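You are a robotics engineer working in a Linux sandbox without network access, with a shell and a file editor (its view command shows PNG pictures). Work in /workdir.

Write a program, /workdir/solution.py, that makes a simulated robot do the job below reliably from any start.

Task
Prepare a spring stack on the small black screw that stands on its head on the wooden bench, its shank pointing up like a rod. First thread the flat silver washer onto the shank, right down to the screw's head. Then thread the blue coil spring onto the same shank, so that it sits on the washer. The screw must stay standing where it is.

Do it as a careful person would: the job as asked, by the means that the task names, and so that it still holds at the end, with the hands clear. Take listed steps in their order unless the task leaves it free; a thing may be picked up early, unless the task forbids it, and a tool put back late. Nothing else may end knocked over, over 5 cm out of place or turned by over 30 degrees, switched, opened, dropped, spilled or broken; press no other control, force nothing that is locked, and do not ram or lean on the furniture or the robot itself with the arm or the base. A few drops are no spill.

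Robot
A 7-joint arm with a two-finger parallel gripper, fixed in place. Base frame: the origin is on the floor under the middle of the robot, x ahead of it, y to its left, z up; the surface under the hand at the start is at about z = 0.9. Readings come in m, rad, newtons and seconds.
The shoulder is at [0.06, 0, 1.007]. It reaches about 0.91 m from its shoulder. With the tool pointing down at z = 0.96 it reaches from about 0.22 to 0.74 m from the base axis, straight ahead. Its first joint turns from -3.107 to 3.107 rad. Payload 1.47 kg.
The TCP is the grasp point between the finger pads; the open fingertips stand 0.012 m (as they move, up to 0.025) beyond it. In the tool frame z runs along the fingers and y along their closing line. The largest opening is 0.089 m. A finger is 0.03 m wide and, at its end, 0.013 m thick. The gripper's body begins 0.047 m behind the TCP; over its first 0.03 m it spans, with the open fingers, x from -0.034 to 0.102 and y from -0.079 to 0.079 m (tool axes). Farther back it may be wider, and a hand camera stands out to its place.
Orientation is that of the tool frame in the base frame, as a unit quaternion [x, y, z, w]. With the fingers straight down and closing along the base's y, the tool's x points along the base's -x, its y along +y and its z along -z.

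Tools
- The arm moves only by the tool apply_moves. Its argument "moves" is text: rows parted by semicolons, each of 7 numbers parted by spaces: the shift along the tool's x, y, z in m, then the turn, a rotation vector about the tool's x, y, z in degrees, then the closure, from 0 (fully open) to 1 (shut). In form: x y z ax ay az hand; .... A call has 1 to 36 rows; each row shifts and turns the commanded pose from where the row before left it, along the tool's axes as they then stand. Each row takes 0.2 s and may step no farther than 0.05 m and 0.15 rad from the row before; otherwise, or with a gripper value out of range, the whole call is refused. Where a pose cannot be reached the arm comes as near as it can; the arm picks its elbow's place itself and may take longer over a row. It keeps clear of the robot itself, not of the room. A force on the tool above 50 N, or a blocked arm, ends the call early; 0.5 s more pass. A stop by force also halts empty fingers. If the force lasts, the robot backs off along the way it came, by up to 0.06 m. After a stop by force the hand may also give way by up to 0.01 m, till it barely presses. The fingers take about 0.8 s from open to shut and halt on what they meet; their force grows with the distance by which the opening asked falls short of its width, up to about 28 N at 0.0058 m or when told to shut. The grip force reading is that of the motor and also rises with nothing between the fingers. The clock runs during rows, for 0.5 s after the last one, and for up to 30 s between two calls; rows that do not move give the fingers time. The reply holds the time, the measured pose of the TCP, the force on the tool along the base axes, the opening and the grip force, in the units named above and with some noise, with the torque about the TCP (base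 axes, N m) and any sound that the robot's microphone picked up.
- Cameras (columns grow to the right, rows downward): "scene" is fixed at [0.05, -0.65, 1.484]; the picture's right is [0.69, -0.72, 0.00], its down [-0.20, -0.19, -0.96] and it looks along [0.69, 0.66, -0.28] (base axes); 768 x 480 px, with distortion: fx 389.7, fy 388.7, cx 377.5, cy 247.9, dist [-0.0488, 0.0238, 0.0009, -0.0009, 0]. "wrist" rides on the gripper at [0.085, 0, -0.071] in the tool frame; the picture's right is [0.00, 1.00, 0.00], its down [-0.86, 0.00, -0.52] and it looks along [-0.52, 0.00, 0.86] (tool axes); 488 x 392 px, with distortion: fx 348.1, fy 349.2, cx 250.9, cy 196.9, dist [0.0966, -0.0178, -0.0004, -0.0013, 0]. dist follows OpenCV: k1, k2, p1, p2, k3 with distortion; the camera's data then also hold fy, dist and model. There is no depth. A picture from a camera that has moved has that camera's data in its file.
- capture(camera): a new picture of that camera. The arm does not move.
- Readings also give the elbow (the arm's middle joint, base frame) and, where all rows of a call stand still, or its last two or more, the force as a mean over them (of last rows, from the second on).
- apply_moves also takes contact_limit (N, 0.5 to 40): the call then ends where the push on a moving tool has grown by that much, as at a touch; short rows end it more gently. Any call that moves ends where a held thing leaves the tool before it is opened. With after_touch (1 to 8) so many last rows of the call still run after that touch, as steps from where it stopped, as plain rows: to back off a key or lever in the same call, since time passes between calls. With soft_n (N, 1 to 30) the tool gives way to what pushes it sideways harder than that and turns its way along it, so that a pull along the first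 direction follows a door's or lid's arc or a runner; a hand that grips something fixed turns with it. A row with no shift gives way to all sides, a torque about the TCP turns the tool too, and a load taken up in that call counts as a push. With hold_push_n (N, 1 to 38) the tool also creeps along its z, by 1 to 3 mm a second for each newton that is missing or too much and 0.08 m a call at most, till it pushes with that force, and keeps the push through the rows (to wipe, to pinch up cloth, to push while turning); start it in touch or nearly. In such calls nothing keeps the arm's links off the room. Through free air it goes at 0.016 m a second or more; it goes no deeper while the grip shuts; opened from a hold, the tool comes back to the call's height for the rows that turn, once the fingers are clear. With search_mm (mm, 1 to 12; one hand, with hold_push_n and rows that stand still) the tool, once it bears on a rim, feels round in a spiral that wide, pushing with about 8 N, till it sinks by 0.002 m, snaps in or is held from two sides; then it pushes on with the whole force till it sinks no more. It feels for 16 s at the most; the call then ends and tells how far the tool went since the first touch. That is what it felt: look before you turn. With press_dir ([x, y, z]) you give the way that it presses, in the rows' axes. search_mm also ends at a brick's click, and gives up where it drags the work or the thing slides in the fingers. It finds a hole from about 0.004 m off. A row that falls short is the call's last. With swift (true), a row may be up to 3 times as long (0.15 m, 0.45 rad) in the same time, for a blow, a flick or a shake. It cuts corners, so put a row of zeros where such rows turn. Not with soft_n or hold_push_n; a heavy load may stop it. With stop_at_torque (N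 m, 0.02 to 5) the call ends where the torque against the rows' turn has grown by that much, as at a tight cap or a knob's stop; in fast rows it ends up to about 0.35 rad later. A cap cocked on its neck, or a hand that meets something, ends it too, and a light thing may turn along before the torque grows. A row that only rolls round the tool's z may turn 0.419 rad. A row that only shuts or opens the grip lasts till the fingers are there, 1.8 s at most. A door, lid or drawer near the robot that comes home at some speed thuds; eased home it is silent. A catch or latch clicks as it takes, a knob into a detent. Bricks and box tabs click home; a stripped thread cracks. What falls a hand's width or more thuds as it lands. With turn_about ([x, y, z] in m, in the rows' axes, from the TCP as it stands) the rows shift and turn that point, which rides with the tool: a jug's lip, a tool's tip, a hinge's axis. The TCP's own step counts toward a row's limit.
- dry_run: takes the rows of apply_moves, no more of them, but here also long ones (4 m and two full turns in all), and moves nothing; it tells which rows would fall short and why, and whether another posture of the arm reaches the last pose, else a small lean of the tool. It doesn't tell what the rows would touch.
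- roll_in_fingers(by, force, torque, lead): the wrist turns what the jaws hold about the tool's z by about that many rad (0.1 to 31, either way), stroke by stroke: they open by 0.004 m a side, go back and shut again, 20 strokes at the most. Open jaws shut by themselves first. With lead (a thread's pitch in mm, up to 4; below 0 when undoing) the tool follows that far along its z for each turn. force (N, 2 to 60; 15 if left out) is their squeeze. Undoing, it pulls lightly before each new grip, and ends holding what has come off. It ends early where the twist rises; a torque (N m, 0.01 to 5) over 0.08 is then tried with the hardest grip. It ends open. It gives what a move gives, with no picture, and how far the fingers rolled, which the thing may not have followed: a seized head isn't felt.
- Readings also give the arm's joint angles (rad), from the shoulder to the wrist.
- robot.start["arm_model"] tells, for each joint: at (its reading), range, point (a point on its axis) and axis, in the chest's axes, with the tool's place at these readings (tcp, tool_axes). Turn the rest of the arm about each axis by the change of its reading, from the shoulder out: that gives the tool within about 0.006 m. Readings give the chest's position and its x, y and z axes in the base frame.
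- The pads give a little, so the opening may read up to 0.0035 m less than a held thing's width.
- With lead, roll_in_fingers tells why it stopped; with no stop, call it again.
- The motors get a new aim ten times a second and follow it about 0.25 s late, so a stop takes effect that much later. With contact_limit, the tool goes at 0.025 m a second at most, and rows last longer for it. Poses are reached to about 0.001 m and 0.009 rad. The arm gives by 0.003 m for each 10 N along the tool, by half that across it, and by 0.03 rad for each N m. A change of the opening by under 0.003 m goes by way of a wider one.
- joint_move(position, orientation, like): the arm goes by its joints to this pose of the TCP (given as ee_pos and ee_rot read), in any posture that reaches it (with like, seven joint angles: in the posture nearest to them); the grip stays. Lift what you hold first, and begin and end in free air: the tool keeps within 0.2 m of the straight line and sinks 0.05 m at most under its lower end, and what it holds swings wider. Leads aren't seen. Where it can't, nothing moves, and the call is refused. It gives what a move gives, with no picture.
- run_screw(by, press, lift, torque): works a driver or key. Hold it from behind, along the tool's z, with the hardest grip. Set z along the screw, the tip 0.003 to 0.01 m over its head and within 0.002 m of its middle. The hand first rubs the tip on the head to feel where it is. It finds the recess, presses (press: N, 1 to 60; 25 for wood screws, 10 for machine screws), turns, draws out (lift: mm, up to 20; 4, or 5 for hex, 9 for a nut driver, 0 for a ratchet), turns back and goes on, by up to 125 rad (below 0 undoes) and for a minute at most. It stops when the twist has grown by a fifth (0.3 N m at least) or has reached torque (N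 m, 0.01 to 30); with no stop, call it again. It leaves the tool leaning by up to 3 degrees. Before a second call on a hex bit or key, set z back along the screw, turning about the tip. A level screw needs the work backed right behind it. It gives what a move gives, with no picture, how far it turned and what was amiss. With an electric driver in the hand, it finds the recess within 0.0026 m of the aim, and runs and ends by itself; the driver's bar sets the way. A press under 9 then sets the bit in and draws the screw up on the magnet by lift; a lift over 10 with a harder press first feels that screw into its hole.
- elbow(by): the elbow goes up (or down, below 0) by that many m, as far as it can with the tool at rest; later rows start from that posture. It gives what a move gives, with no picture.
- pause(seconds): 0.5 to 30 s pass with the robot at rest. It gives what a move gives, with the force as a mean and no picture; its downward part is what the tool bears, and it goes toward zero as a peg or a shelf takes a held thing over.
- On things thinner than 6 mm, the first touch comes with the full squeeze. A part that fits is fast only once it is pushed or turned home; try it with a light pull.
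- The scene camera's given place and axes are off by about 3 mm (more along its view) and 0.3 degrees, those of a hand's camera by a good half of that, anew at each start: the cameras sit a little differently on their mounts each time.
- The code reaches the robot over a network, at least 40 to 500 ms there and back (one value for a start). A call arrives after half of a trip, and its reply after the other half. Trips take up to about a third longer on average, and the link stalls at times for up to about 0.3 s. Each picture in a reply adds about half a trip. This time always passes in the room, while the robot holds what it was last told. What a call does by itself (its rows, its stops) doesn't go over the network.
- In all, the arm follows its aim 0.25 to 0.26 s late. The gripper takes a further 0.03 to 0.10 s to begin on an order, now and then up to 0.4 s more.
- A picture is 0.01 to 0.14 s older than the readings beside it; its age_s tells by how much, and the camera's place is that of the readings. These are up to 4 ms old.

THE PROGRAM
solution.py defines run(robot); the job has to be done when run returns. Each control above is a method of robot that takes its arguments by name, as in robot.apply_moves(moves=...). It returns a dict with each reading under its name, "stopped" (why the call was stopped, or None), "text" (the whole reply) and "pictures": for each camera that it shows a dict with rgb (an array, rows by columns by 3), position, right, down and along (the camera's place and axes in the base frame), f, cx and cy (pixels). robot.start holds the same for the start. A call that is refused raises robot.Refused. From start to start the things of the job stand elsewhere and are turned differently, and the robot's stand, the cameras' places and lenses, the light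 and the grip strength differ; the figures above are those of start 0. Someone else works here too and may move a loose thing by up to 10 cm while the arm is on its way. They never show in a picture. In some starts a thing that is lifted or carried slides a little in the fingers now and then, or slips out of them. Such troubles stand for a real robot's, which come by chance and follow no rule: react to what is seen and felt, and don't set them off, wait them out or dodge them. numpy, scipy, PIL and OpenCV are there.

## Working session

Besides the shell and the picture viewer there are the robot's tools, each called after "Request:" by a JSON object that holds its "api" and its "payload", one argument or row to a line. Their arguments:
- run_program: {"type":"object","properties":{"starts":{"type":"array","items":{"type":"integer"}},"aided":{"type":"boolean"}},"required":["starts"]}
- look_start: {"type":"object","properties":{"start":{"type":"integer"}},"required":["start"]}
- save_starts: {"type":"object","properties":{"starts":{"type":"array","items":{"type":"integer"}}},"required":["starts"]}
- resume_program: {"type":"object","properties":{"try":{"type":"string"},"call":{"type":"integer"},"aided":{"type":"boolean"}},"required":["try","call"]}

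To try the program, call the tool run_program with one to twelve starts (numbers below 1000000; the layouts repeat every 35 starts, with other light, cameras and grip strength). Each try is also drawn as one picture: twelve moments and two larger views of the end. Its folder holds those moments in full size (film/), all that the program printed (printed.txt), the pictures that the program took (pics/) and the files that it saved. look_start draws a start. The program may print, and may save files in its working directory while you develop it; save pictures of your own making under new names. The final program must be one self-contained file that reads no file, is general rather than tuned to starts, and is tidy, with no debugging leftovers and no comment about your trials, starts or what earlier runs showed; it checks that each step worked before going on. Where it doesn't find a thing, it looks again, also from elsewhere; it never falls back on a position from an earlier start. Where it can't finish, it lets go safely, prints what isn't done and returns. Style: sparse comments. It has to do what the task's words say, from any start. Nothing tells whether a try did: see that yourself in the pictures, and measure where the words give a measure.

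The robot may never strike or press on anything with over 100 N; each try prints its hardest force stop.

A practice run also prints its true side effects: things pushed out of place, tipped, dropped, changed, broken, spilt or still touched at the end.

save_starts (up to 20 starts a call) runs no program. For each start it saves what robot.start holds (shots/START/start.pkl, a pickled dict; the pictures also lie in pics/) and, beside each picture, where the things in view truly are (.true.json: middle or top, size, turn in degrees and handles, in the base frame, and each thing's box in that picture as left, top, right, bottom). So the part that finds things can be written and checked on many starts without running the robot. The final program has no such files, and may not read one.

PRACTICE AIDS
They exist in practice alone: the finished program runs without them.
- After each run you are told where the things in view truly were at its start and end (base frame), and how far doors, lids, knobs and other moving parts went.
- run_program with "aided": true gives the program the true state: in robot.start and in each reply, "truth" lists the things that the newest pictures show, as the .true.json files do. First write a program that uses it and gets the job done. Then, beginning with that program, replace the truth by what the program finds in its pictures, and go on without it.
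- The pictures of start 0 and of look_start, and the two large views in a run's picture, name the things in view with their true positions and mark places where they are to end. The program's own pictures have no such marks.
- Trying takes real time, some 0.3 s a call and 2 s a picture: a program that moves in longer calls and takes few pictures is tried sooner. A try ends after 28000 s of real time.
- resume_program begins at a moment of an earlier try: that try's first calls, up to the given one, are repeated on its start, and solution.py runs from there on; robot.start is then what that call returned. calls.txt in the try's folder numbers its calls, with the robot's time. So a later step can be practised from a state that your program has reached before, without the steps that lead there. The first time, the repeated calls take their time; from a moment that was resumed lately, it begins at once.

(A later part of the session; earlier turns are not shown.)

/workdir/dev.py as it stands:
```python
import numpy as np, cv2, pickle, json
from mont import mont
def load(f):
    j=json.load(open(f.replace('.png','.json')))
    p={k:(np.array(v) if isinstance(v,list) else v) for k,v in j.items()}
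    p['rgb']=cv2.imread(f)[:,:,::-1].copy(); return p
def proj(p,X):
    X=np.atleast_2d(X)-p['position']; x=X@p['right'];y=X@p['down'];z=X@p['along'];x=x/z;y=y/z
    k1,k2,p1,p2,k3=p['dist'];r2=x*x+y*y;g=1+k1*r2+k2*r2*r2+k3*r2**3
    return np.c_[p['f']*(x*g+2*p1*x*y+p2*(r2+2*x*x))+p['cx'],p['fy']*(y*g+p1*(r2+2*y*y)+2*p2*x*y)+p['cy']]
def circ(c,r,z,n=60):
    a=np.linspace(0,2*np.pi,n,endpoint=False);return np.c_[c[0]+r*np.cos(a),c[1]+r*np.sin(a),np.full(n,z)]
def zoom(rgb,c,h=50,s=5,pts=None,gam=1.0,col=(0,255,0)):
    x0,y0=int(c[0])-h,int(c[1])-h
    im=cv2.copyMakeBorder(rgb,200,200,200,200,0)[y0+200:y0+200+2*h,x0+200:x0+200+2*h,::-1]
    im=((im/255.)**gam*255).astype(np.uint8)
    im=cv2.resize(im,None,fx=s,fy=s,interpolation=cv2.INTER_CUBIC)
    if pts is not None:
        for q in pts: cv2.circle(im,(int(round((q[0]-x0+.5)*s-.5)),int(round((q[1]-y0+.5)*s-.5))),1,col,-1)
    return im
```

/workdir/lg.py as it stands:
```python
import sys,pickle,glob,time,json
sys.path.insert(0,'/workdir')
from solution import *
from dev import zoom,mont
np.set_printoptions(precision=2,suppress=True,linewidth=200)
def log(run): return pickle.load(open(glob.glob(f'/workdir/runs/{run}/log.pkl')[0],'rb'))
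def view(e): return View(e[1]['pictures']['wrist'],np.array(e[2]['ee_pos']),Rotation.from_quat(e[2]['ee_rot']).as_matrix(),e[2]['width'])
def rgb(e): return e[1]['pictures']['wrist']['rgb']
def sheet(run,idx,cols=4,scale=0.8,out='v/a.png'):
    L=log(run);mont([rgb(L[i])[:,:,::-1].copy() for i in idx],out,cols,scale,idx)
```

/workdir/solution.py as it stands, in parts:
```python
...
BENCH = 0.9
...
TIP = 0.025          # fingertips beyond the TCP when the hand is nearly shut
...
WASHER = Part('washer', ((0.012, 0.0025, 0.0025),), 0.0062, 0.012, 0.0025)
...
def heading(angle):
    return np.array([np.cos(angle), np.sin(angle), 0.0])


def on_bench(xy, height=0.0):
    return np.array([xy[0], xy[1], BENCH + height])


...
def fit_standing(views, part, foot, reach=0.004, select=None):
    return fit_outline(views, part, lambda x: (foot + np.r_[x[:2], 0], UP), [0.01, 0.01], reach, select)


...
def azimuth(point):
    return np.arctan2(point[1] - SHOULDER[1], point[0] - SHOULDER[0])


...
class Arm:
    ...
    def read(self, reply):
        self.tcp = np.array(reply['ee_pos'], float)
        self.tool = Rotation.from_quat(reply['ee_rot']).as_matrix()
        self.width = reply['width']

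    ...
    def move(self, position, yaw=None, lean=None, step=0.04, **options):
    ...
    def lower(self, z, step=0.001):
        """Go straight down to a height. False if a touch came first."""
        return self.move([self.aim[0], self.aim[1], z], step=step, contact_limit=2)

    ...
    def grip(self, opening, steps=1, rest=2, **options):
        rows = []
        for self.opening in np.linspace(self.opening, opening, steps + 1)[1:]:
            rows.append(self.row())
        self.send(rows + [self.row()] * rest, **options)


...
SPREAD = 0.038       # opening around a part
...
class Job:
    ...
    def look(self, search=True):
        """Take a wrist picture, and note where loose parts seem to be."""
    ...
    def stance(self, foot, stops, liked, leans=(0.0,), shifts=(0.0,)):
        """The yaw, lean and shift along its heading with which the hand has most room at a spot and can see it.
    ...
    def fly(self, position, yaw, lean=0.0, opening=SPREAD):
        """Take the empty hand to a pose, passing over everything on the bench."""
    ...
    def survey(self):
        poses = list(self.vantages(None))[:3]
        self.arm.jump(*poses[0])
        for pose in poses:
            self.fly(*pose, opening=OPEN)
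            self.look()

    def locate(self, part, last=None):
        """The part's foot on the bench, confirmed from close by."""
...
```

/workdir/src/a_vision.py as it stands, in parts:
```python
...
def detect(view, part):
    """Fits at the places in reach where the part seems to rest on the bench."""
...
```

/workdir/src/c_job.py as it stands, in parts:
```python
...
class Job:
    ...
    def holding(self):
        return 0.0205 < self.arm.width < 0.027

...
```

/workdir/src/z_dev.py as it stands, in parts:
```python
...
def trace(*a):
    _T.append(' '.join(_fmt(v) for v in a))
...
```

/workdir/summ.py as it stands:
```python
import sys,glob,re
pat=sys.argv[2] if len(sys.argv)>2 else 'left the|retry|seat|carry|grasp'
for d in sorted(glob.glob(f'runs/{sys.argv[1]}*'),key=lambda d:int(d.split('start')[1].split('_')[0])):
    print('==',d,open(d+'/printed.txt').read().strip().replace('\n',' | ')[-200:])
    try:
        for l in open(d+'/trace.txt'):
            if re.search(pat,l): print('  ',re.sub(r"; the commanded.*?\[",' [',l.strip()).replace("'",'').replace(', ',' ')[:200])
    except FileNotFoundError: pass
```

Request:
{"api": "run_program", "payload": {
  "starts": [1,2,4,5,6,7,8,10],
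  "aided": true
}}

```text
start 1: the program ran to its end; ended at 48 s after 20 calls; force stops 0; side effects: none; picture: runs/008_start1/film.png
truly, at the start (base frame, m): washer middle [0.654, 0.305, 0.901], turned -157.0 degrees; cap screw middle [0.66, 0.254, 0.915], turned -153.0 degrees; die spring middle [0.511, 0.08, 0.919], turned 170.0 degrees; red shop rag middle [0.318, 0.346, 0.903]
truly, at the end (base frame, m): washer middle [0.715, 0.279, 0.901], turned -146.0 degrees; cap screw middle [0.66, 0.254, 0.915], turned -153.0 degrees; die spring middle [0.511, 0.08, 0.919], turned 170.0 degrees; o-ring middle [0.773, 0.264, 0.902], turned -135.0 degrees; inspection stamp middle [0.785, 0.389, 0.934], turned -45.0 degrees; felt oil dauber middle [0.863, 0.311, 0.943], turned -135.0 degrees; blue parts bin middle [0.752, 0.045, 0.93], turned -45.0 degrees; blue ink pad middle [0.7, 0.474, 0.906], turned -45.0 degrees; cracked rusty washer middle [0.743, 0.018, 0.905], turned 35.0 degrees; felt oil pad middle [0.94, 0.234, 0.91], turned -135.0 degrees; red shop rag middle [0.318, 0.346, 0.903]; route card middle [0.544, 0.601, 0.901], turned -41.0 degrees; paint brush middle [0.978, 0.059, 0.908], turned -42.0 degrees; green parts bin middle [0.879, -0.083, 0.93], turned -45.0 degrees
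Not done: the washer is out of reach
t 47.5 retries 1

start 2: the program ran to its end; ended at 111 s after 69 calls; force stops 0; side effects: spring is still touched; picture: runs/008_start2/film.png
truly, at the start (base frame, m): washer middle [0.566, 0.342, 0.901], turned 83.0 degrees; cap screw middle [0.555, 0.217, 0.915], turned 157.0 degrees; die spring middle [0.627, 0.298, 0.919], turned -29.0 degrees; red shop rag middle [0.354, 0.382, 0.903]
truly, at the end (base frame, m): washer middle [0.543, 0.196, 0.911], turned 81.0 degrees; cap screw middle [0.543, 0.198, 0.915], turned 166.0 degrees; die spring middle [0.552, 0.21, 1.055], turned -34.0 degrees; o-ring middle [0.762, 0.253, 0.902], turned -135.0 degrees; left finishing bench drawer middle [0.612, 0.158, 0.778], slid to 0.0 (shut 0.0, open 0.415); red shop rag middle [0.354, 0.382, 0.903]; blue ink pad middle [0.735, 0.509, 0.906], turned -45.0 degrees; felt oil dauber middle [0.898, 0.347, 0.943], turned -135.0 degrees
truly, parts that move: left finishing bench drawer slides from 0 (shut) to 415 (open) mm: 0 at the start, 0 to 0 on the way, 0 at the end
Not done: still holding
t 110.8 retries 0

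start 4: the program ran to its end; ended at 167 s after 86 calls; force stops 0; side effects: spring tipped; picture: runs/008_start4/film.png
truly, at the start (base frame, m): washer middle [0.515, 0.294, 0.901], turned 83.0 degrees; cap screw middle [0.472, 0.219, 0.915], turned -94.0 degrees; die spring middle [0.468, 0.041, 0.919], turned 179.0 degrees
truly, at the end (base frame, m): washer middle [0.473, 0.218, 0.911], turned 74.0 degrees; cap screw middle [0.472, 0.218, 0.915], turned -95.0 degrees; die spring middle [0.498, 0.261, 0.912], turned 155.0 degrees; blue parts bin middle [0.667, 0.031, 0.93], turned -45.0 degrees
truly, parts that move: left finishing bench drawer slides from 0 (shut) to 415 (open) mm: 0 at the start, 0 to 0 on the way, 0 at the end
Not done: the spring was not found
t 167.1 retries 1

start 5: the program ran to its end; ended at 130 s after 61 calls; force stops 0; side effects: none; picture: runs/008_start5/film.png
truly, at the start (base frame, m): washer middle [0.6, 0.308, 0.901], turned -117.0 degrees; cap screw middle [0.69, 0.146, 0.915], turned 75.0 degrees; die spring middle [0.531, 0.216, 0.919], turned 73.0 degrees; red shop rag middle [0.354, 0.311, 0.903]
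truly, at the end (base frame, m): washer middle [0.69, 0.147, 0.911], turned 33.0 degrees; cap screw middle [0.69, 0.146, 0.915], turned 74.0 degrees; die spring middle [0.689, 0.147, 0.931], turned -150.0 degrees; o-ring middle [0.781, 0.202, 0.902], turned -135.0 degrees; cracked rusty washer middle [0.771, 0.014, 0.905], turned -95.0 degrees; blue parts bin middle [0.76, -0.018, 0.93], turned -45.0 degrees; cracked rusty washer middle [0.751, -0.044, 0.905], turned 35.0 degrees; felt oil dauber middle [0.898, 0.276, 0.943], turned -135.0 degrees; inspection stamp middle [0.82, 0.354, 0.934], turned -45.0 degrees; left finishing bench drawer middle [0.612, 0.088, 0.778], slid to 0.0 (shut 0.0, open 0.415); felt oil pad middle [0.976, 0.198, 0.91], turned -135.0 degrees; blue ink pad middle [0.735, 0.439, 0.906], turned -45.0 degrees; paint brush middle [0.986, -0.003, 0.908], turned -42.0 degrees; green parts bin middle [0.887, -0.145, 0.93], turned -45.0 degrees; red shop rag middle [0.354, 0.311, 0.903]
truly, parts that move: left finishing bench drawer slides from 0 (shut) to 415 (open) mm: 0 at the start, 0 to 0 on the way, 0 at the end
The washer and the spring are on the screw.
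t 130.1 retries 0

start 6: the program ran to its end; ended at 302 s after 143 calls; force stops 0; side effects: none; picture: runs/008_start6/film.png
truly, at the start (base frame, m): washer middle [0.551, 0.316, 0.901], turned 150.0 degrees; cap screw middle [0.564, 0.196, 0.915], turned 91.0 degrees; die spring middle [0.624, 0.238, 0.919], turned -150.0 degrees; red shop rag middle [0.318, 0.346, 0.903]
truly, at the end (base frame, m): washer middle [0.53, 0.198, 0.901], turned -178.0 degrees; cap screw middle [0.564, 0.196, 0.915], turned 91.0 degrees; die spring middle [0.624, 0.238, 0.919], turned -150.0 degrees; o-ring middle [0.742, 0.233, 0.902], turned -135.0 degrees; blue parts bin middle [0.721, 0.014, 0.93], turned -45.0 degrees; red shop rag middle [0.318, 0.346, 0.903]; inspection stamp middle [0.785, 0.389, 0.934], turned -45.0 degrees; blue ink pad middle [0.7, 0.474, 0.906], turned -45.0 degrees; felt oil dauber middle [0.863, 0.311, 0.943], turned -135.0 degrees; route card middle [0.544, 0.601, 0.901], turned -41.0 degrees; felt oil pad middle [0.94, 0.234, 0.91], turned -135.0 degrees
Not done: the washer is not on the screw
t 301.6 retries 8

start 7: the program ran to its end; ended at 380 s after 168 calls; force stops 0; side effects: none; picture: runs/008_start7/film.png
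truly, at the start (base frame, m): washer middle [0.625, 0.34, 0.901], turned 104.0 degrees; cap screw middle [0.582, 0.161, 0.915], turned 36.0 degrees; die spring middle [0.496, -0.034, 0.919], turned -134.0 degrees; blue parts bin middle [0.658, 0.021, 0.93], turned -45.0 degrees; cracked rusty washer middle [0.649, -0.006, 0.905], turned 35.0 degrees; cracked rusty washer middle [0.668, 0.053, 0.905], turned -95.0 degrees; green parts bin middle [0.785, -0.106, 0.93], turned -45.0 degrees
truly, at the end (base frame, m): washer middle [0.661, 0.354, 0.901], turned 110.0 degrees; cap screw middle [0.582, 0.161, 0.915], turned 36.0 degrees; die spring middle [0.496, -0.034, 0.919], turned -134.0 degrees; o-ring middle [0.679, 0.241, 0.902], turned -135.0 degrees; inspection stamp middle [0.749, 0.424, 0.934], turned -45.0 degrees; blue ink pad middle [0.665, 0.509, 0.906], turned -45.0 degrees; blue parts bin middle [0.658, 0.021, 0.93], turned -45.0 degrees; route card middle [0.509, 0.636, 0.901], turned -41.0 degrees; red shop rag middle [0.283, 0.382, 0.903]; paint brush middle [0.884, 0.036, 0.908], turned -42.0 degrees
Not done: the washer is not on the screw
t 380.2 retries 8

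start 8: the program ran to its end; ended at 178 s after 87 calls; force stops 0; side effects: none; picture: runs/008_start8/film.png
truly, at the start (base frame, m): washer middle [0.614, 0.256, 0.901], turned -77.0 degrees; cap screw middle [0.619, 0.137, 0.915], turned 55.0 degrees; die spring middle [0.689, -0.022, 0.919], turned -27.0 degrees; red shop rag middle [0.389, 0.347, 0.903]
truly, at the end (base frame, m): cap screw middle [0.619, 0.137, 0.915], turned 55.0 degrees; die spring middle [0.618, 0.138, 0.931], turned -11.0 degrees; o-ring middle [0.837, 0.11, 0.902], turned -135.0 degrees; left finishing bench drawer middle [0.647, 0.123, 0.778], slid to 0.0 (shut 0.0, open 0.415); cracked rusty washer middle [0.827, -0.077, 0.905], turned -95.0 degrees; blue parts bin middle [0.816, -0.109, 0.93], turned -45.0 degrees; red shop rag middle [0.389, 0.347, 0.903]; inspection stamp middle [0.856, 0.389, 0.934], turned -45.0 degrees; felt oil dauber middle [0.933, 0.311, 0.943], turned -135.0 degrees; blue ink pad middle [0.771, 0.474, 0.906], turned -45.0 degrees; felt oil pad middle [1.011, 0.234, 0.91], turned -135.0 degrees
truly, parts that move: left finishing bench drawer slides from 0 (shut) to 415 (open) mm: 0 at the start, 0 to 0 on the way, 0 at the end
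The washer and the spring are on the screw.
t 177.8 retries 2

start 10: the program ran to its end; ended at 183 s after 89 calls; force stops 0; side effects: none; picture: runs/008_start10/film.png
truly, at the start (base frame, m): washer middle [0.469, 0.438, 0.901], turned -37.0 degrees; cap screw middle [0.497, 0.315, 0.915], turned -27.0 degrees; die spring middle [0.577, -0.069, 0.919], turned -137.0 degrees; blue parts bin middle [0.697, 0.061, 0.93], turned -45.0 degrees
truly, at the end (base frame, m): washer middle [0.498, 0.314, 0.911], turned -39.0 degrees; cap screw middle [0.497, 0.315, 0.915], turned -27.0 degrees; die spring middle [0.497, 0.315, 0.931], turned 130.0 degrees; red shop rag middle [0.283, 0.382, 0.903]; o-ring middle [0.718, 0.28, 0.902], turned -135.0 degrees; blue ink pad middle [0.665, 0.509, 0.906], turned -45.0 degrees; inspection stamp middle [0.749, 0.424, 0.934], turned -45.0 degrees; left finishing bench drawer middle [0.541, 0.158, 0.778], slid to 0.0 (shut 0.0, open 0.415); cracked rusty washer middle [0.708, 0.093, 0.905], turned -95.0 degrees; blue parts bin middle [0.697, 0.061, 0.93], turned -45.0 degrees; felt oil dauber middle [0.827, 0.347, 0.943], turned -135.0 degrees; route card middle [0.509, 0.636, 0.901], turned -41.0 degrees; felt oil pad middle [0.905, 0.269, 0.91], turned -135.0 degrees
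truly, parts that move: left finishing bench drawer slides from 0 (shut) to 415 (open) mm: 0 at the start, 0 to 0 on the way, 0 at the end
The washer and the spring are on the screw.
t 183.2 retries 1
```

```bash
cd /workdir && python summ.py 008 'left the|retry|^seat|carry|grasp' | cut -c1-130
```

```text
== runs/008_start1 Not done: the washer is out of reach | t 47.5 retries 1
   retry washer
== runs/008_start2 Not done: still holding | t 110.8 retries 0
   grasp [564.2 343.8 925.2] 0.0238
   carry 0.0120
   seat [0.9 0.4 29.5]
   seat [-0.3 -0.4 10.1]
   seated washer [-0.5 -0.3 9.5] 0.5442
   grasp [625.4 298.2 932.0] 0.0241
   carry 0.0120
   seat [0.4 0.5 24.1]
   seat [0.2 0.5 24.0]
   seat [0.0 -0.4 23.7]
   seat [-0.9 0.1 23.9]
== runs/008_start4 Not done: the spring was not found | t 167.1 retries 1
   grasp [515.2 292.6 925.0] 0.0232
   carry 0.0120
   seat [0.7 -0.4 10.2]
   seated washer [0.7 -0.6 9.5] 0.5646
   grasp [468.2 39.6 932.1] 0.0249
   carry 0.0120
   seat [0.1 0.4 29.4]
   seat [0.5 -0.2 29.7]
   seat [0.3 0.7 11.4]
   retry spring
== runs/008_start5 The washer and the spring are on the screw. | t 130.1 retries 0
   grasp [596.0 309.2 925.2] 0.0237
   carry 0.1000
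   seat [-0.1 1.3 29.3]
   seat [0.3 0.6 10.1]
   seated washer [0.3 1.4 9.5] 0.5270
   grasp [528.3 217.0 932.1] 0.0241
   carry 0.1000
   seat [0.0 -0.6 12.5]
   seated spring [-1.1 -0.8 12.0] 0.9747
== runs/008_start6 Not done: the washer is not on the screw | t 301.6 retries 8
   grasp [549.4 316.3 925.7] 0.0239
   carry 0.1000
   STOP call 20 stopped in row 6: the held thing left the tool [548.7 315.3 973.4] [-0.5 0.1 0.4] 0.0157
   retry washer
   grasp [548.0 313.6 925.6] 0.0240
   carry 0.0400
   STOP call 37 stopped in row 4: the held thing left the tool [548.0 313.6 940.3] [-0.3 -0.1 -0.1] 0.0164
   retry washer
   grasp [547.2 316.9 925.4] 0.0229
   carry 0.0400
   STOP call 55 stopped in row 10: the held thing left the tool [525.8 190.6 965.5] [1.5 -0.8 0.2] 0.0165
   retry washer
   grasp [526.5 196.7 925.5] 0.0240
   carry 0.0120
   STOP call 71 stopped in row 2: the held thing left the tool [525.6 196.2 930.1] [0.3 -0.1 0.0] 0.0159
   retry washer
   grasp [526.3 192.0 925.6] 0.0240
   carry 0.0120
   STOP call 89 stopped in row 2: the held thing left the tool [524.0 192.9 929.1] [0.1 0.8 0.8] 0.0160
   retry washer
   STOP call 105 stopped in row 7: the held thing left the tool [527.4 195.5 927.9] [-1.1 0.1 0.8] 0.0154
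   grasp [527.4 195.5 927.9] 0.0154
   retry washer
   STOP call 121 stopped in row 8: the held thing left the tool [526.7 200.3 927.8] [0.2 -0.8 1.9] 0.0155
   grasp [526.7 200.3 927.8] 0.0155
   retry washer
   grasp [527.8 194.4 925.3] 0.0241
   carry 0.0120
   STOP call 139 stopped in row 2: the held thing left the tool [526.0 194.4 929.0] [0.5 -0.6 0.6] 0.0161
   retry washer
== runs/008_start7 Not done: the washer is not on the screw | t 380.2 retries 8
   grasp [624.9 339.8 925.4] 0.0239
   carry 0.1000
   STOP call 21 stopped in row 3: the held thing left the tool [624.9 338.3 934.1] [0.1 1.0 0.6] 0.0158
   retry washer
   grasp [629.8 340.5 925.6] 0.0240
   carry 0.1000
   STOP call 40 stopped in row 3: the held thing left the tool [628.5 340.2 936.2] [0.1 -0.3 0.7] 0.0164
   retry washer
   grasp [633.6 343.8 925.4] 0.0239
   carry 0.1000
   STOP call 61 stopped in row 3: the held thing left the tool [632.9 343.7 932.2] [-0.2 -0.3 0.4] 0.0159
   retry washer
   grasp [636.6 348.3 925.1] 0.0235
   carry 0.1000
   STOP call 84 stopped in row 1: the held thing left the tool [636.2 348.9 974.1] [-0.1 -0.2 -0.5] 0.0164
   retry washer
   grasp [646.5 357.2 925.3] 0.0238
   carry 0.1000
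   STOP call 104 stopped in row 4: the held thing left the tool [645.4 356.2 939.0] [-0.2 -0.2 0.6] 0.0160
   retry washer
   grasp [648.1 355.4 925.5] 0.0240
   carry 0.1000
   STOP call 122 stopped in row 4: the held thing left the tool [647.5 354.2 939.1] [0.4 -0.7 -0.3] 0.0162
   retry washer
   grasp [653.4 354.5 925.5] 0.0238
   carry 0.1000
   STOP call 142 stopped in row 3: the held thing left the tool [651.8 352.7 936.2] [-0.3 0.6 0.7] 0.0160
   retry washer
   grasp [656.8 353.6 925.5] 0.0239
   carry 0.1000
   STOP call 164 stopped in row 3: the held thing left the tool [654.9 351.8 929.3] [-0.1 -0.2 -0.5] 0.0162
   retry washer
== runs/008_start8 The washer and the spring are on the screw. | t 177.8 retries 2
   retry washer
   grasp [518.7 232.5 925.2] 0.0231
   carry 0.0120
   STOP call 33 stopped in row 3: the held thing left the tool [590.9 174.9 943.4] [-0.5 0.3 0.8] 0.0158
   retry washer
   grasp [587.0 178.5 925.2] 0.0233
   carry 0.0120
   seat [0.6 0.6 10.0]
   seated washer [0.5 0.5 9.5] 0.5743
   grasp [689.5 -21.2 932.4] 0.0244
   carry 0.1000
   seat [0.3 0.5 12.5]
   seated spring [-1.4 1.0 12.0] 0.8727
== runs/008_start10 The washer and the spring are on the screw. | t 183.2 retries 1
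   grasp [467.6 437.9 925.2] 0.0235
   carry 0.1000
   seat [-0.0 -0.4 10.1]
   seated washer [1.2 -0.4 9.5] 0.5608
   grasp [577.1 -69.5 932.6] 0.0242
   carry 0.1000
   seat [0.6 -0.1 29.7]
   seat [0.8 0.2 29.4]
   seat [0.7 0.7 7.7]
   retry spring
   grasp [495.7 341.4 932.2] 0.0247
   carry 0.1000
   seat [0.5 0.5 12.5]
   seated spring [-1.2 0.7 12.0] 0.8917
```

```bash
cd /workdir && python - <<'E'
from lg import *
for run in ('008_start7','008_start6','008_start5','008_start10','008_start4','007_start0','007_start1'):
    M=pickle.load(open(f'runs/{run}/moves.pkl','rb'));print(run);n=0
    for i,(name,kw,r) in enumerate(M):
        if 'hold_push_n' in kw and 'hold_push_n' in M[i-1][1]:
            n+=1
            if n>3:break
            for j in (i-2,i-1,i,i+1):
                r=M[j][2];R=Rotation.from_quat(r['ee_rot']).as_matrix()
                print('   ',r['ee_pos'][2],r['width'],r['grasp_force'],r['force'],r['ft_torque'],'tilt',R[2,:2]*1e3,(r['stopped'] or '')[:40])
            print()
print(M[i][2]['text'])
E
```

```text
008_start7
    0.9244 0.0375 0.9 [0.0, -0.4, 1.1] [-0.03, 0.06, -0.02] tilt [-0.24  2.82] stopped in row 9: the force on the tool 
    0.9244 0.0375 0.1 [-0.6, -0.7, 3.3] [-0.05, 0.02, -0.01] tilt [0. 0.] 
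    0.9254 0.0239 24.3 [-1.0, -0.5, 4.1] [-0.04, -0.02, -0.01] tilt [ 0.23 -2.82] 
    0.9341 0.0158 0.2 [0.1, 1.0, 0.6] [0.0, 0.02, 0.01] tilt [-1.29 -1.52] stopped in row 3: the held thing left th

    0.9243 0.0376 0.1 [-0.5, 0.0, 0.8] [-0.01, 0.02, 0.01] tilt [4.47 0.03] stopped in row 8: the force on the tool 
    0.9243 0.0376 0.4 [-0.9, -0.2, 3.2] [0.01, 0.06, 0.01] tilt [ 1.79 -0.88] 
    0.9256 0.024 23.4 [-0.3, -0.1, 3.4] [-0.03, 0.05, 0.01] tilt [-0.88 -1.79] 
    0.9362 0.0164 0.0 [0.1, -0.3, 0.7] [-0.02, 0.0, 0.0] tilt [0. 0.] stopped in row 3: the held thing left th

    0.9244 0.0381 0.1 [0.8, -0.4, 0.7] [0.0, 0.01, -0.03] tilt [ 1.79 -0.89] stopped in row 8: the force on the tool 
    0.9243 0.0381 0.6 [-0.5, -0.7, 3.7] [-0.05, 0.1, 0.02] tilt [ 1.79 -0.89] 
    0.9254 0.0239 24.4 [-1.0, -0.3, 4.6] [0.0, 0.03, 0.02] tilt [ 0.02 -4.47] 
    0.9322 0.0159 0.0 [-0.2, -0.3, 0.4] [0.0, -0.01, 0.04] tilt [-5.38  2.66] stopped in row 3: the held thing left th

008_start6
    0.9242 0.0384 0.1 [0.0, -0.5, 0.4] [0.03, -0.03, 0.0] tilt [0.56 1.92] stopped in row 8: the force on the tool 
    0.9244 0.0384 0.5 [-0.4, -0.3, 2.8] [0.01, 0.03, 0.02] tilt [0. 0.] 
    0.9257 0.0239 25.9 [-0.9, -0.5, 2.6] [0.0, 0.06, -0.01] tilt [0. 0.] 
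    0.9734 0.0157 0.0 [-0.5, 0.1, 0.4] [-0.01, 0.0, 0.01] tilt [0. 0.] stopped in row 6: the held thing left th

    0.9246 0.0379 0.1 [-0.4, -0.1, 0.4] [0.0, -0.01, 0.01] tilt [0. 0.] stopped in row 8: the force on the tool 
    0.9245 0.0379 0.5 [-1.2, -0.8, 3.9] [-0.05, 0.02, -0.03] tilt [0. 0.] 
    0.9256 0.024 26.2 [0.0, -0.2, 2.5] [-0.04, 0.02, -0.07] tilt [ 1.98 -0.24] 
    0.9403 0.0164 0.0 [-0.3, -0.1, -0.1] [0.01, -0.01, 0.01] tilt [0. 0.] stopped in row 4: the held thing left th

    0.9242 0.0378 0.1 [-0.5, -0.2, -0.2] [0.04, 0.0, 0.0] tilt [0. 0.] stopped in row 7: the force on the tool 
    0.9242 0.0378 0.0 [-1.1, -0.4, 4.0] [0.02, 0.03, 0.01] tilt [0. 0.] 
    0.9254 0.0229 27.4 [0.6, -0.5, 2.1] [-0.02, -0.03, 0.02] tilt [0. 0.] 
    0.964 0.0229 27.3 [0.3, -0.6, 0.2] [0.02, 0.01, -0.01] tilt [0. 0.] 

008_start5
    0.9243 0.0379 0.1 [-0.6, 0.0, 0.1] [0.02, 0.0, -0.01] tilt [0. 0.] stopped in row 9: the force on the tool 
    0.9243 0.0379 0.2 [-0.1, 0.4, 4.3] [-0.03, 0.02, -0.01] tilt [0. 0.] 
    0.9252 0.0237 20.2 [1.7, 0.5, 3.1] [-0.02, 0.03, 0.01] tilt [ 1.91 -0.6 ] 
    0.974 0.0237 20.3 [0.9, 0.5, -0.2] [0.02, -0.01, 0.05] tilt [0. 0.] 

008_start10
    0.9245 0.0384 0.4 [-0.5, 0.6, 0.2] [-0.02, -0.01, 0.03] tilt [2.   0.01] stopped in row 9: the force on the tool 
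    0.9245 0.0384 0.1 [-1.7, 1.7, 3.2] [-0.08, 0.04, 0.0] tilt [ 2.01 -1.99] 
    0.9252 0.0235 20.3 [-0.1, 0.3, 3.2] [0.0, 0.0, -0.01] tilt [0. 0.] 
    0.9738 0.0235 20.2 [1.1, 0.2, 0.1] [0.02, 0.03, -0.04] tilt [2.   0.01] 

008_start4
    0.9244 0.0377 0.1 [0.0, -1.1, 1.0] [0.0, -0.02, -0.02] tilt [-1.07  1.69] stopped in row 7: the force on the tool 
    0.9243 0.0377 0.1 [-0.7, -0.4, 3.4] [-0.01, 0.04, -0.05] tilt [-0.  0.] 
    0.925 0.0232 23.0 [0.1, -0.3, 2.2] [-0.02, 0.04, 0.01] tilt [-0.  0.] 
    0.9359 0.0232 24.1 [0.1, 0.1, -0.2] [-0.01, -0.01, 0.05] tilt [-0.  0.] 

007_start0
    0.9243 0.0383 0.0 [0.3, -0.2, 1.0] [0.05, -0.01, 0.03] tilt [0. 0.] stopped in row 7: the force on the tool 
    0.9243 0.0383 0.4 [-1.5, -0.7, 3.3] [-0.01, 0.0, -0.02] tilt [0. 0.] 
    0.9253 0.0239 25.8 [0.0, -1.1, 2.6] [-0.01, 0.02, 0.03] tilt [0. 0.] 
    0.9744 0.0239 26.4 [0.2, 0.0, 0.3] [0.02, -0.02, 0.0] tilt [0. 0.] 

007_start1
    0.9243 0.0376 0.2 [0.6, 0.0, 0.4] [-0.01, -0.05, -0.04] tilt [1.53 1.28] stopped in row 9: the force on the tool 
    0.9242 0.0376 0.5 [0.1, -0.6, 2.8] [0.01, 0.03, 0.04] tilt [-0.  0.] 
    0.9251 0.0239 20.0 [0.2, 0.6, 2.4] [-0.02, 0.02, 0.02] tilt [-0.  0.] 
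    0.9743 0.0239 20.4 [-0.6, -0.3, -0.5] [0.0, 0.05, -0.01] tilt [-1.54 -1.28] 

    0.9245 0.038 0.0 [0.2, 0.6, 0.2] [0.01, 0.01, 0.04] tilt [ 1.61 -1.18] stopped in row 8: the force on the tool 
    0.9244 0.0384 0.5 [-0.1, -0.2, 3.5] [-0.07, 0.08, 0.0] tilt [ 1.61 -1.18] 
    0.9252 0.0233 20.5 [0.3, 0.3, 2.5] [-0.03, 0.04, 0.02] tilt [0. 0.] 
    0.9735 0.0234 20.3 [0.3, 0.7, -1.3] [0.01, 0.0, -0.02] tilt [0. 0.] 

    0.926 0.0377 0.3 [0.6, 0.2, 1.4] [0.02, 0.0, 0.0] tilt [-1.84 -0.8 ] stopped in row 7: the force on the tool 
    0.9258 0.0377 0.3 [-0.5, -0.3, 3.7] [-0.04, 0.03, 0.0] tilt [-1.84 -0.79] 
    0.9279 0.0152 0.6 [-0.7, 0.1, 2.6] [0.02, 0.02, -0.02] tilt [5.5 2.4] 
    0.9264 0.0375 0.0 [0.4, 1.3, 0.2] [0.0, 0.03, -0.02] tilt [3.67 1.6 ] 

clock: 245.4
ee_pos: [0.4479, 0.4109, 0.9276]
ee_rot: [0.947, 0.322, -0.001, -0.002]
force: [1.5, 0.1, 4.5]
mean force: [0.1, 0.06, 3.63]
ft_torque: [0.02, -0.02, -0.01]
width: 0.0153
grasp_force: 0.5
joint angles: [0.759, 0.349, 0.061, 1.705, -0.019, 1.087, 0.169]
elbow: [0.1623, 0.1064, 1.2612]
joints allow a turn about the tool's z of: [2.967, -3.84]
chest position: [-0.0, -0.0, 1.0071]
chest axes: [[1.0, 0.0, 0.0], [0.0, 1.0, 0.0], [0.0, 0.0, 1.0]]
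```

```bash
cd /workdir && cat > exp.py <<'E'
import sys
parts=[open(f'src/{n}.py').read().rstrip('\n') for n in ('a_vision','b_arm','c_job')]
open('solution.py','w').write('\n\n\n'.join(parts)+'\n\n\n'+open(sys.argv[1]).read()+'\n\n'+open('src/z_dev.py').read())
E
cat > src/x1.py <<'E'
def run(robot):
    job=Job(robot);arm=job.arm
    job.survey();foot=job.locate(WASHER)
    yaw,_,_=job.stance(foot,[(0,TIP)],azimuth(foot)-0.6)
    job.fly(on_bench(foot,0.045),yaw)
    for rep in range(2):
      for name,spread,push,sq,steps in (('base',.038,3,.016,6),('push10',.038,10,.016,6),('push22',.038,22,.016,6),('narrow3',.029,3,.016,3),('narrow12',.029,12,.016,3),('soft',.038,8,.0212,6),('shut',.038,8,0.0,3)):
        fit=fit_standing([job.look(False)],WASHER,foot,0.008);foot=fit.foot
        arm.move(on_bench(foot,0.033));arm.grip(spread)
        arm.move(on_bench(foot,TIP+.002),step=.003)
        arm.lower(BENCH+TIP-.006,.0007);z0=arm.tcp[2]
        arm.grip(spread,rest=5,hold_push_n=push);z1=arm.tcp[2]
        arm.grip(sq,steps,hold_push_n=push);z2=arm.tcp[2];w=arm.width;l=robot.last
        ok=arm.move(on_bench(foot,TIP+.012),step=.004);w1=arm.width
        if ok:
            ok=arm.move(on_bench(foot,TIP+.012)+.02*heading(yaw),step=.02) and arm.move(on_bench(foot,TIP+.012),step=.02)
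        trace('R',name,np.array([z0,z1,z2,w,w1,arm.width]),l['grasp_force'],l['force'][2],ok,round(fit.quality,2))
        if ok: arm.lower(BENCH+TIP-.002,.002)
        arm.grip(SPREAD,3);arm.move(on_bench(foot,0.045))
E
python exp.py src/x1.py
```

```text
(no output)
```

Request:
{"api": "run_program", "payload": {
  "starts": [7,6,0]
}}

```text
start 7: the program ran to its end; ended at 300 s after 192 calls; force stops 0; side effects: none; picture: runs/009_start7/film.png
truly, at the start (base frame, m): washer middle [0.625, 0.34, 0.901], turned 104.0 degrees; cap screw middle [0.582, 0.161, 0.915], turned 36.0 degrees; die spring middle [0.496, -0.034, 0.919], turned -134.0 degrees; blue parts bin middle [0.658, 0.021, 0.93], turned -45.0 degrees; cracked rusty washer middle [0.649, -0.006, 0.905], turned 35.0 degrees; cracked rusty washer middle [0.668, 0.053, 0.905], turned -95.0 degrees; green parts bin middle [0.785, -0.106, 0.93], turned -45.0 degrees
truly, at the end (base frame, m): washer middle [0.627, 0.326, 0.901], turned 96.0 degrees; cap screw middle [0.582, 0.161, 0.915], turned 36.0 degrees; die spring middle [0.496, -0.034, 0.919], turned -134.0 degrees; o-ring middle [0.679, 0.241, 0.902], turned -135.0 degrees; inspection stamp middle [0.749, 0.424, 0.934], turned -45.0 degrees; blue parts bin middle [0.658, 0.021, 0.93], turned -45.0 degrees; red shop rag middle [0.283, 0.382, 0.903]; paint brush middle [0.884, 0.036, 0.908], turned -42.0 degrees
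t 299.9 retries 0

start 6: the program ran to its end; ended at 294 s after 193 calls; force stops 0; side effects: none; picture: runs/009_start6/film.png
truly, at the start (base frame, m): washer middle [0.551, 0.316, 0.901], turned 150.0 degrees; cap screw middle [0.564, 0.196, 0.915], turned 91.0 degrees; die spring middle [0.624, 0.238, 0.919], turned -150.0 degrees; red shop rag middle [0.318, 0.346, 0.903]
truly, at the end (base frame, m): washer middle [0.521, 0.325, 0.901], turned 158.0 degrees; cap screw middle [0.564, 0.196, 0.915], turned 91.0 degrees; blue ink pad middle [0.7, 0.474, 0.906], turned -45.0 degrees; red shop rag middle [0.318, 0.346, 0.903]; inspection stamp middle [0.785, 0.389, 0.934], turned -45.0 degrees; route card middle [0.544, 0.601, 0.901], turned -41.0 degrees; felt oil dauber middle [0.863, 0.311, 0.943], turned -135.0 degrees; blue parts bin middle [0.721, 0.014, 0.93], turned -45.0 degrees; felt oil pad middle [0.94, 0.234, 0.91], turned -135.0 degrees
t 293.8 retries 0

start 0: the program ran to its end; ended at 314 s after 185 calls; force stops 0; side effects: none; picture: runs/009_start0/film.png
truly, at the start (base frame, m): washer middle [0.52, 0.284, 0.901], turned 135.0 degrees; cap screw middle [0.598, 0.149, 0.915], turned 33.0 degrees; die spring middle [0.499, 0.166, 0.919], turned 138.0 degrees; red shop rag middle [0.318, 0.346, 0.903]
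truly, at the end (base frame, m): washer middle [0.486, 0.296, 0.901], turned 86.0 degrees; cap screw middle [0.598, 0.149, 0.915], turned 33.0 degrees; die spring middle [0.499, 0.166, 0.919], turned 138.0 degrees; red shop rag middle [0.318, 0.346, 0.903]; o-ring middle [0.716, 0.207, 0.902], turned -135.0 degrees; left finishing bench drawer middle [0.577, 0.123, 0.778], slid to 0.0 (shut 0.0, open 0.415); blue ink pad middle [0.7, 0.474, 0.906], turned -45.0 degrees; inspection stamp middle [0.785, 0.389, 0.934], turned -45.0 degrees; route card middle [0.544, 0.601, 0.901], turned -41.0 degrees; cracked rusty washer middle [0.706, 0.02, 0.905], turned -95.0 degrees; felt oil dauber middle [0.863, 0.311, 0.943], turned -135.0 degrees; blue parts bin middle [0.695, -0.012, 0.93], turned -45.0 degrees; felt oil pad middle [0.94, 0.234, 0.91], turned -135.0 degrees
truly, parts that move: left finishing bench drawer slides from 0 (shut) to 415 (open) mm: 0 at the start, 0 to 0 on the way, 0 at the end
t 313.9 retries 0
```

```bash
cd /workdir && python summ.py 009 '^R '
```

```text
== runs/009_start0 t 313.9 retries 0
   R base [924.5 924.2 925.4 24.1 16.2 16.2] 26.9000 3.7000 False 1.0000
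   R push10 [924.1 924.2 925.3 24.2 24.2 24.2] 26.6000 11.1000 True 1.0000
   R push22 [924.5 924.3 925.3 23.9 23.9 23.9] 27.0000 22.4000 True 1.0000
   R narrow3 [925.2 925.1 925.6 24.1 24.1 16.3] 26.1000 3.4000 False 1.0000
   R narrow12 [926.1 925.1 925.3 22.5 22.5 22.5] 26.7000 12.8000 True 0.0800
   R soft [924.7 924.6 925.1 22.2 22.2 22.2] 4.9000 7.7000 True 0.0800
   R shut [924.3 924.2 925.4 22.3 22.3 0.2] 25.7000 7.6000 False 0.0800
   R base [924.5 924.4 925.1 13.8 15.8 15.8] 0.8000 3.9000 True 0.0000
   R push10 [924.3 924.1 925.1 24.6 15.6 15.6] 0.0000 0.6000 True 0.0000
   R push22 [924.4 923.9 925.2 16.3 16.3 16.3] 0.4000 2.2000 True 0.0000
   R narrow3 [925.0 925.0 925.3 15.6 15.6 15.6] 0.1000 1.6000 True 0.0000
   R narrow12 [925.2 925.1 925.2 16.2 15.5 15.5] 0.6000 11.8000 True 0.0000
   R soft [924.4 924.3 925.2 20.9 20.9 20.9] 0.1000 7.9000 True 0.0000
   R shut [924.5 924.3 924.5 0.0 0.0 0.0] 20.4000 6.9000 True 0.0000
== runs/009_start6 t 293.8 retries 0
   R base [924.3 924.2 928.0 15.7 15.7 15.7] 0.1000 2.4000 True 1.0000
   R push10 [924.3 924.1 925.3 23.6 23.6 23.6] 26.6000 10.1000 True 1.0000
   R push22 [924.5 924.1 925.1 23.0 23.0 23.0] 26.5000 22.6000 True 1.0000
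   R narrow3 [925.2 925.2 925.4 23.4 23.4 23.4] 27.1000 4.4000 True 1.0000
   R narrow12 [925.1 924.6 925.2 23.2 23.2 23.2] 26.6000 12.1000 True 1.0000
   R soft [924.4 924.3 925.3 23.1 23.1 23.1] 8.3000 8.6000 True 1.0000
   R shut [924.4 924.3 925.2 23.0 23.0 23.0] 27.3000 7.6000 True 1.0000
   R base [924.4 924.4 925.2 23.3 23.3 23.3] 26.7000 4.2000 True 1.0000
   R push10 [924.3 924.2 925.2 23.1 23.1 16.6] 27.4000 10.1000 False 1.0000
   R push22 [924.4 924.2 925.2 23.0 23.0 23.0] 26.7000 23.0000 True 0.0900
   R narrow3 [925.1 925.1 925.3 23.6 23.6 23.6] 26.7000 2.8000 True 0.0800
   R narrow12 [925.0 924.9 925.0 23.1 23.1 23.1] 26.3000 11.6000 True 0.0800
   R soft [924.3 924.2 925.1 23.1 23.1 23.1] 7.8000 8.3000 True 0.0800
   R shut [924.5 924.4 925.0 11.9 0.0 0.0] 0.0000 1.3000 True 0.0800
== runs/009_start7 t 299.9 retries 0
   R base [924.6 924.5 925.3 23.5 23.5 16.1] 24.8000 2.5000 False 0.6600
   R push10 [924.4 924.3 925.1 28.1 23.1 23.1] 0.1000 -0.6000 True 0.6900
   R push22 [924.4 924.2 925.3 23.4 23.4 23.4] 25.8000 20.4000 True 0.6600
   R narrow3 [925.0 925.0 925.2 23.3 23.3 23.3] 24.7000 2.8000 True 0.6600
   R narrow12 [924.9 924.8 925.4 23.2 23.2 23.2] 25.3000 12.3000 True 0.6600
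   R soft [924.5 924.4 925.3 23.4 23.4 23.4] 6.5000 7.9000 True 0.6600
   R shut [924.6 924.4 925.1 23.1 23.1 23.1] 24.6000 7.5000 True 0.7000
   R base [924.3 924.2 925.2 23.2 23.2 23.2] 24.6000 2.4000 True 0.6600
   R push10 [924.4 924.2 925.2 27.6 23.2 23.2] 0.0000 0.4000 True 0.7000
   R push22 [924.4 924.0 925.1 23.1 23.1 23.1] 25.2000 23.4000 True 0.6700
   R narrow3 [925.1 924.9 925.1 23.3 23.3 23.3] 24.8000 3.5000 True 0.6700
   R narrow12 [925.0 925.0 925.2 23.2 23.2 23.2] 25.4000 11.0000 True 0.7200
   R soft [924.5 924.4 925.2 23.1 23.1 23.1] 7.2000 6.2000 True 0.7400
   R shut [924.4 924.2 925.2 23.1 23.1 23.1] 22.6000 7.2000 True 0.6700
```

```bash
cd /workdir && grep -h STOP runs/009_*/trace.txt | grep -v "changed by as much" | cut -c1-200; python - <<'E'
from lg import *
M=pickle.load(open(f'runs/009_start7/moves.pkl','rb'))
for i,(name,kw,r) in enumerate(M):
    if 'hold_push_n' in kw and 0.026<r['width']<0.0283 and r['force'][2]<1: print(kw,r['text']);break
E
```

```text
  STOP call 18 stopped in row 4: the held thing left the tool; the commanded pose is now the measured one [517.7, 283.8, 932.4] [0.1, 0.4, -0.2] 0.0162
  STOP call 55 stopped in row 1: the held thing left the tool; the commanded pose is now the measured one [496.4, 295.6, 935.6] [0.2, 0.1, 0.2] 0.0163
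  STOP call 92 stopped in row 2: the held thing left the tool; the commanded pose is now the measured one [507.7, 290.8, 935.9] [-0.1, 0.1, 0.2] 0.0002
  STOP call 114 stopped in row 3: the held thing left the tool; the commanded pose is now the measured one [514.8, 289.5, 925.1] [-1.0, -0.4, 0.6] 0.0246
  STOP call 127 stopped in row 8: the held thing left the tool; the commanded pose is now the measured one [515.8, 289.1, 925.2] [0.3, -0.4, 2.2] 0.0163
  STOP call 19 stopped in row 8: the held thing left the tool; the commanded pose is now the measured one [549.5, 315.7, 928.0] [0.2, 0.2, 2.4] 0.0157
  STOP call 126 stopped in row 1: the held thing left the tool; the commanded pose is now the measured one [522.3, 318.6, 938.4] [0.3, 1.4, 0.0] 0.0166
  STOP call 187 stopped in row 2: the held thing left the tool; the commanded pose is now the measured one [543.7, 313.4, 925.0] [0.2, -1.1, 1.3] 0.0119
  STOP call 21 stopped in row 1: the held thing left the tool; the commanded pose is now the measured one [625.4, 338.7, 936.6] [0.1, 0.2, 0.5] 0.0161
  STOP call 30 stopped in row 3: the held thing left the tool; the commanded pose is now the measured one [632.2, 338.9, 925.1] [0.8, 0.2, -0.6] 0.0281
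  STOP call 121 stopped in row 3: the held thing left the tool; the commanded pose is now the measured one [628.7, 333.8, 925.2] [-0.5, -0.2, 0.4] 0.0276
{'moves': '0.00000 0.00000 0.00000 0.00000 0.00000 0.00000 0.61423; 0.00000 0.00000 0.00000 0.00000 0.00000 0.00000 0.65543; 0.00000 0.00000 0.00000 0.00000 0.00000 0.00000 0.69663; 0.00000 0.00000 0.00000 0.00000 0.00000 0.00000 0.73783; 0.00000 0.00000 0.00000 0.00000 0.00000 0.00000 0.77903; 0.00000 0.00000 0.00000 0.00000 0.00000 0.00000 0.82022; 0.00000 0.00000 0.00000 0.00000 0.00000 0.00000 0.82022; 0.00000 0.00000 0.00000 0.00000 0.00000 0.00000 0.82022', 'hold_push_n': 10} clock: 58.6
ee_pos: [0.6322, 0.3389, 0.9251]
ee_rot: [-0.651, 0.759, 0.001, -0.002]
force: [0.8, 0.2, -0.6]
mean force: [-3.23, -1.4, 10.99]
ft_torque: [-0.02, 0.04, 0.02]
width: 0.0281
grasp_force: 0.1
joint angles: [0.412, 0.764, 0.213, 1.072, -0.15, 1.323, 2.327]
elbow: [0.2748, 0.1053, 1.1828]
joints allow a turn about the tool's z of: [0.873, -5.585]
chest position: [0.0, 0.0001, 1.007]
chest axes: [[1.0, 0.0, 0.0], [0.0, 1.0, 0.0], [0.0, 0.0, 1.0]]
stopped in row 3: the held thing left the tool; the commanded pose is now the measured one
```

```bash
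cd /workdir && cat > src/x1.py <<'E'
def run(robot):
    job=Job(robot);arm=job.arm
    job.survey();foot=job.locate(WASHER)
    yaw0,_,_=job.stance(foot,[(0,TIP)],azimuth(foot)-1.0)
    job.fly(on_bench(foot,0.045),yaw0)
    k=0
    for rep in range(4):
      for push in (8,16):
       for sq in (.0208,.016,0.):
        k+=1;yaw=yaw0+((k*0.11)%0.52)-0.26
        v=job.look(False)
        fits=detect(v,WASHER)
        if not fits:
            arm.move(on_bench(foot,0.12),yaw);fits=detect(job.look(False),WASHER)
            if not fits: return
            arm.move(on_bench(fits[0].foot,0.05),yaw);fits=detect(job.look(False),WASHER) or fits
        foot=fits[0].foot
        arm.move(on_bench(foot,0.033),yaw);arm.grip(.033)
        arm.move(on_bench(foot,TIP+.002),step=.003)
        arm.lower(BENCH+TIP-.006,.0007);z0=arm.tcp[2]
        arm.grip(.033,rest=4,hold_push_n=push);z1=arm.tcp[2]
        arm.grip(sq,4,hold_push_n=push);early=bool(robot.last['stopped'])
        if early: arm.grip(sq,1,4,hold_push_n=push)
        z2=arm.tcp[2];w=arm.width;l=robot.last
        ok=job.holding() and arm.move(on_bench(foot,TIP+.012),step=.004);w1=arm.width
        for _ in range(2):
            ok=ok and arm.move(on_bench(foot,TIP+.012)+.03*heading(yaw),yaw+.2,step=.02) and arm.move(on_bench(foot,TIP+.012),yaw,step=.02)
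        trace('R',push,sq,np.array([z0,z2,w,w1,arm.width]),'%.1f %.1f'%(l['grasp_force'],l['force'][2]),'early' if early else '','ok' if ok else 'FAIL')
        if ok: arm.lower(BENCH+TIP-.002,.002)
        arm.grip(SPREAD,3);arm.move(on_bench(foot,0.05))
E
python exp.py src/x1.py
```

```text
(no output)
```

Request:
{"api": "run_program", "payload": {
  "starts": [7,0,5],
  "aided": true
}}

```text
start 7: the program ran to its end; ended at 468 s after 303 calls; force stops 0; side effects: none; picture: runs/010_start7/film.png
truly, at the start (base frame, m): washer middle [0.625, 0.34, 0.901], turned 104.0 degrees; cap screw middle [0.582, 0.161, 0.915], turned 36.0 degrees; die spring middle [0.496, -0.034, 0.919], turned -134.0 degrees; blue parts bin middle [0.658, 0.021, 0.93], turned -45.0 degrees; cracked rusty washer middle [0.649, -0.006, 0.905], turned 35.0 degrees; cracked rusty washer middle [0.668, 0.053, 0.905], turned -95.0 degrees; green parts bin middle [0.785, -0.106, 0.93], turned -45.0 degrees
truly, at the end (base frame, m): washer middle [0.666, 0.382, 0.901], turned 106.0 degrees; cap screw middle [0.582, 0.161, 0.915], turned 36.0 degrees; die spring middle [0.496, -0.034, 0.919], turned -134.0 degrees; inspection stamp middle [0.749, 0.424, 0.934], turned -45.0 degrees; blue ink pad middle [0.665, 0.509, 0.906], turned -45.0 degrees; o-ring middle [0.679, 0.241, 0.902], turned -135.0 degrees; blue parts bin middle [0.658, 0.021, 0.93], turned -45.0 degrees; red shop rag middle [0.283, 0.382, 0.903]; paint brush middle [0.884, 0.036, 0.908], turned -42.0 degrees
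t 467.5 retries 0

start 0: the program ran to its end; ended at 544 s after 344 calls; force stops 0; side effects: none; picture: runs/010_start0/film.png
truly, at the start (base frame, m): washer middle [0.52, 0.284, 0.901], turned 135.0 degrees; cap screw middle [0.598, 0.149, 0.915], turned 33.0 degrees; die spring middle [0.499, 0.166, 0.919], turned 138.0 degrees; red shop rag middle [0.318, 0.346, 0.903]
truly, at the end (base frame, m): washer middle [0.471, 0.199, 0.901], turned 132.0 degrees; cap screw middle [0.598, 0.149, 0.915], turned 33.0 degrees; die spring middle [0.501, 0.158, 0.919], turned 147.0 degrees; left finishing bench drawer middle [0.577, 0.123, 0.778], slid to 0.0 (shut 0.0, open 0.415); red shop rag middle [0.318, 0.346, 0.903]; o-ring middle [0.716, 0.207, 0.902], turned -135.0 degrees; cracked rusty washer middle [0.706, 0.02, 0.905], turned -95.0 degrees; blue parts bin middle [0.695, -0.012, 0.93], turned -45.0 degrees; blue ink pad middle [0.7, 0.474, 0.906], turned -45.0 degrees; inspection stamp middle [0.785, 0.389, 0.934], turned -45.0 degrees; felt oil dauber middle [0.863, 0.311, 0.943], turned -135.0 degrees; route card middle [0.544, 0.601, 0.901], turned -41.0 degrees
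truly, parts that move: left finishing bench drawer slides from 0 (shut) to 415 (open) mm: 0 at the start, 0 to 0 on the way, 0 at the end
t 544.2 retries 0

start 5: the program ran to its end; ended at 585 s after 371 calls; force stops 0; side effects: none; picture: runs/010_start5/film.png
truly, at the start (base frame, m): washer middle [0.6, 0.308, 0.901], turned -117.0 degrees; cap screw middle [0.69, 0.146, 0.915], turned 75.0 degrees; die spring middle [0.531, 0.216, 0.919], turned 73.0 degrees; red shop rag middle [0.354, 0.311, 0.903]
truly, at the end (base frame, m): washer middle [0.599, 0.303, 0.901], turned -123.0 degrees; cap screw middle [0.69, 0.146, 0.915], turned 75.0 degrees; die spring middle [0.531, 0.216, 0.919], turned 73.0 degrees; blue ink pad middle [0.735, 0.439, 0.906], turned -45.0 degrees; o-ring middle [0.781, 0.202, 0.902], turned -135.0 degrees; inspection stamp middle [0.82, 0.354, 0.934], turned -45.0 degrees; red shop rag middle [0.354, 0.311, 0.903]; left finishing bench drawer middle [0.612, 0.088, 0.778], slid to 0.0 (shut 0.0, open 0.415); felt oil dauber middle [0.898, 0.276, 0.943], turned -135.0 degrees; cracked rusty washer middle [0.771, 0.014, 0.905], turned -95.0 degrees; blue parts bin middle [0.76, -0.018, 0.93], turned -45.0 degrees; felt oil pad middle [0.976, 0.198, 0.91], turned -135.0 degrees
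truly, parts that move: left finishing bench drawer slides from 0 (shut) to 415 (open) mm: 0 at the start, 0 to 0 on the way, 0 at the end
t 584.6 retries 0
```

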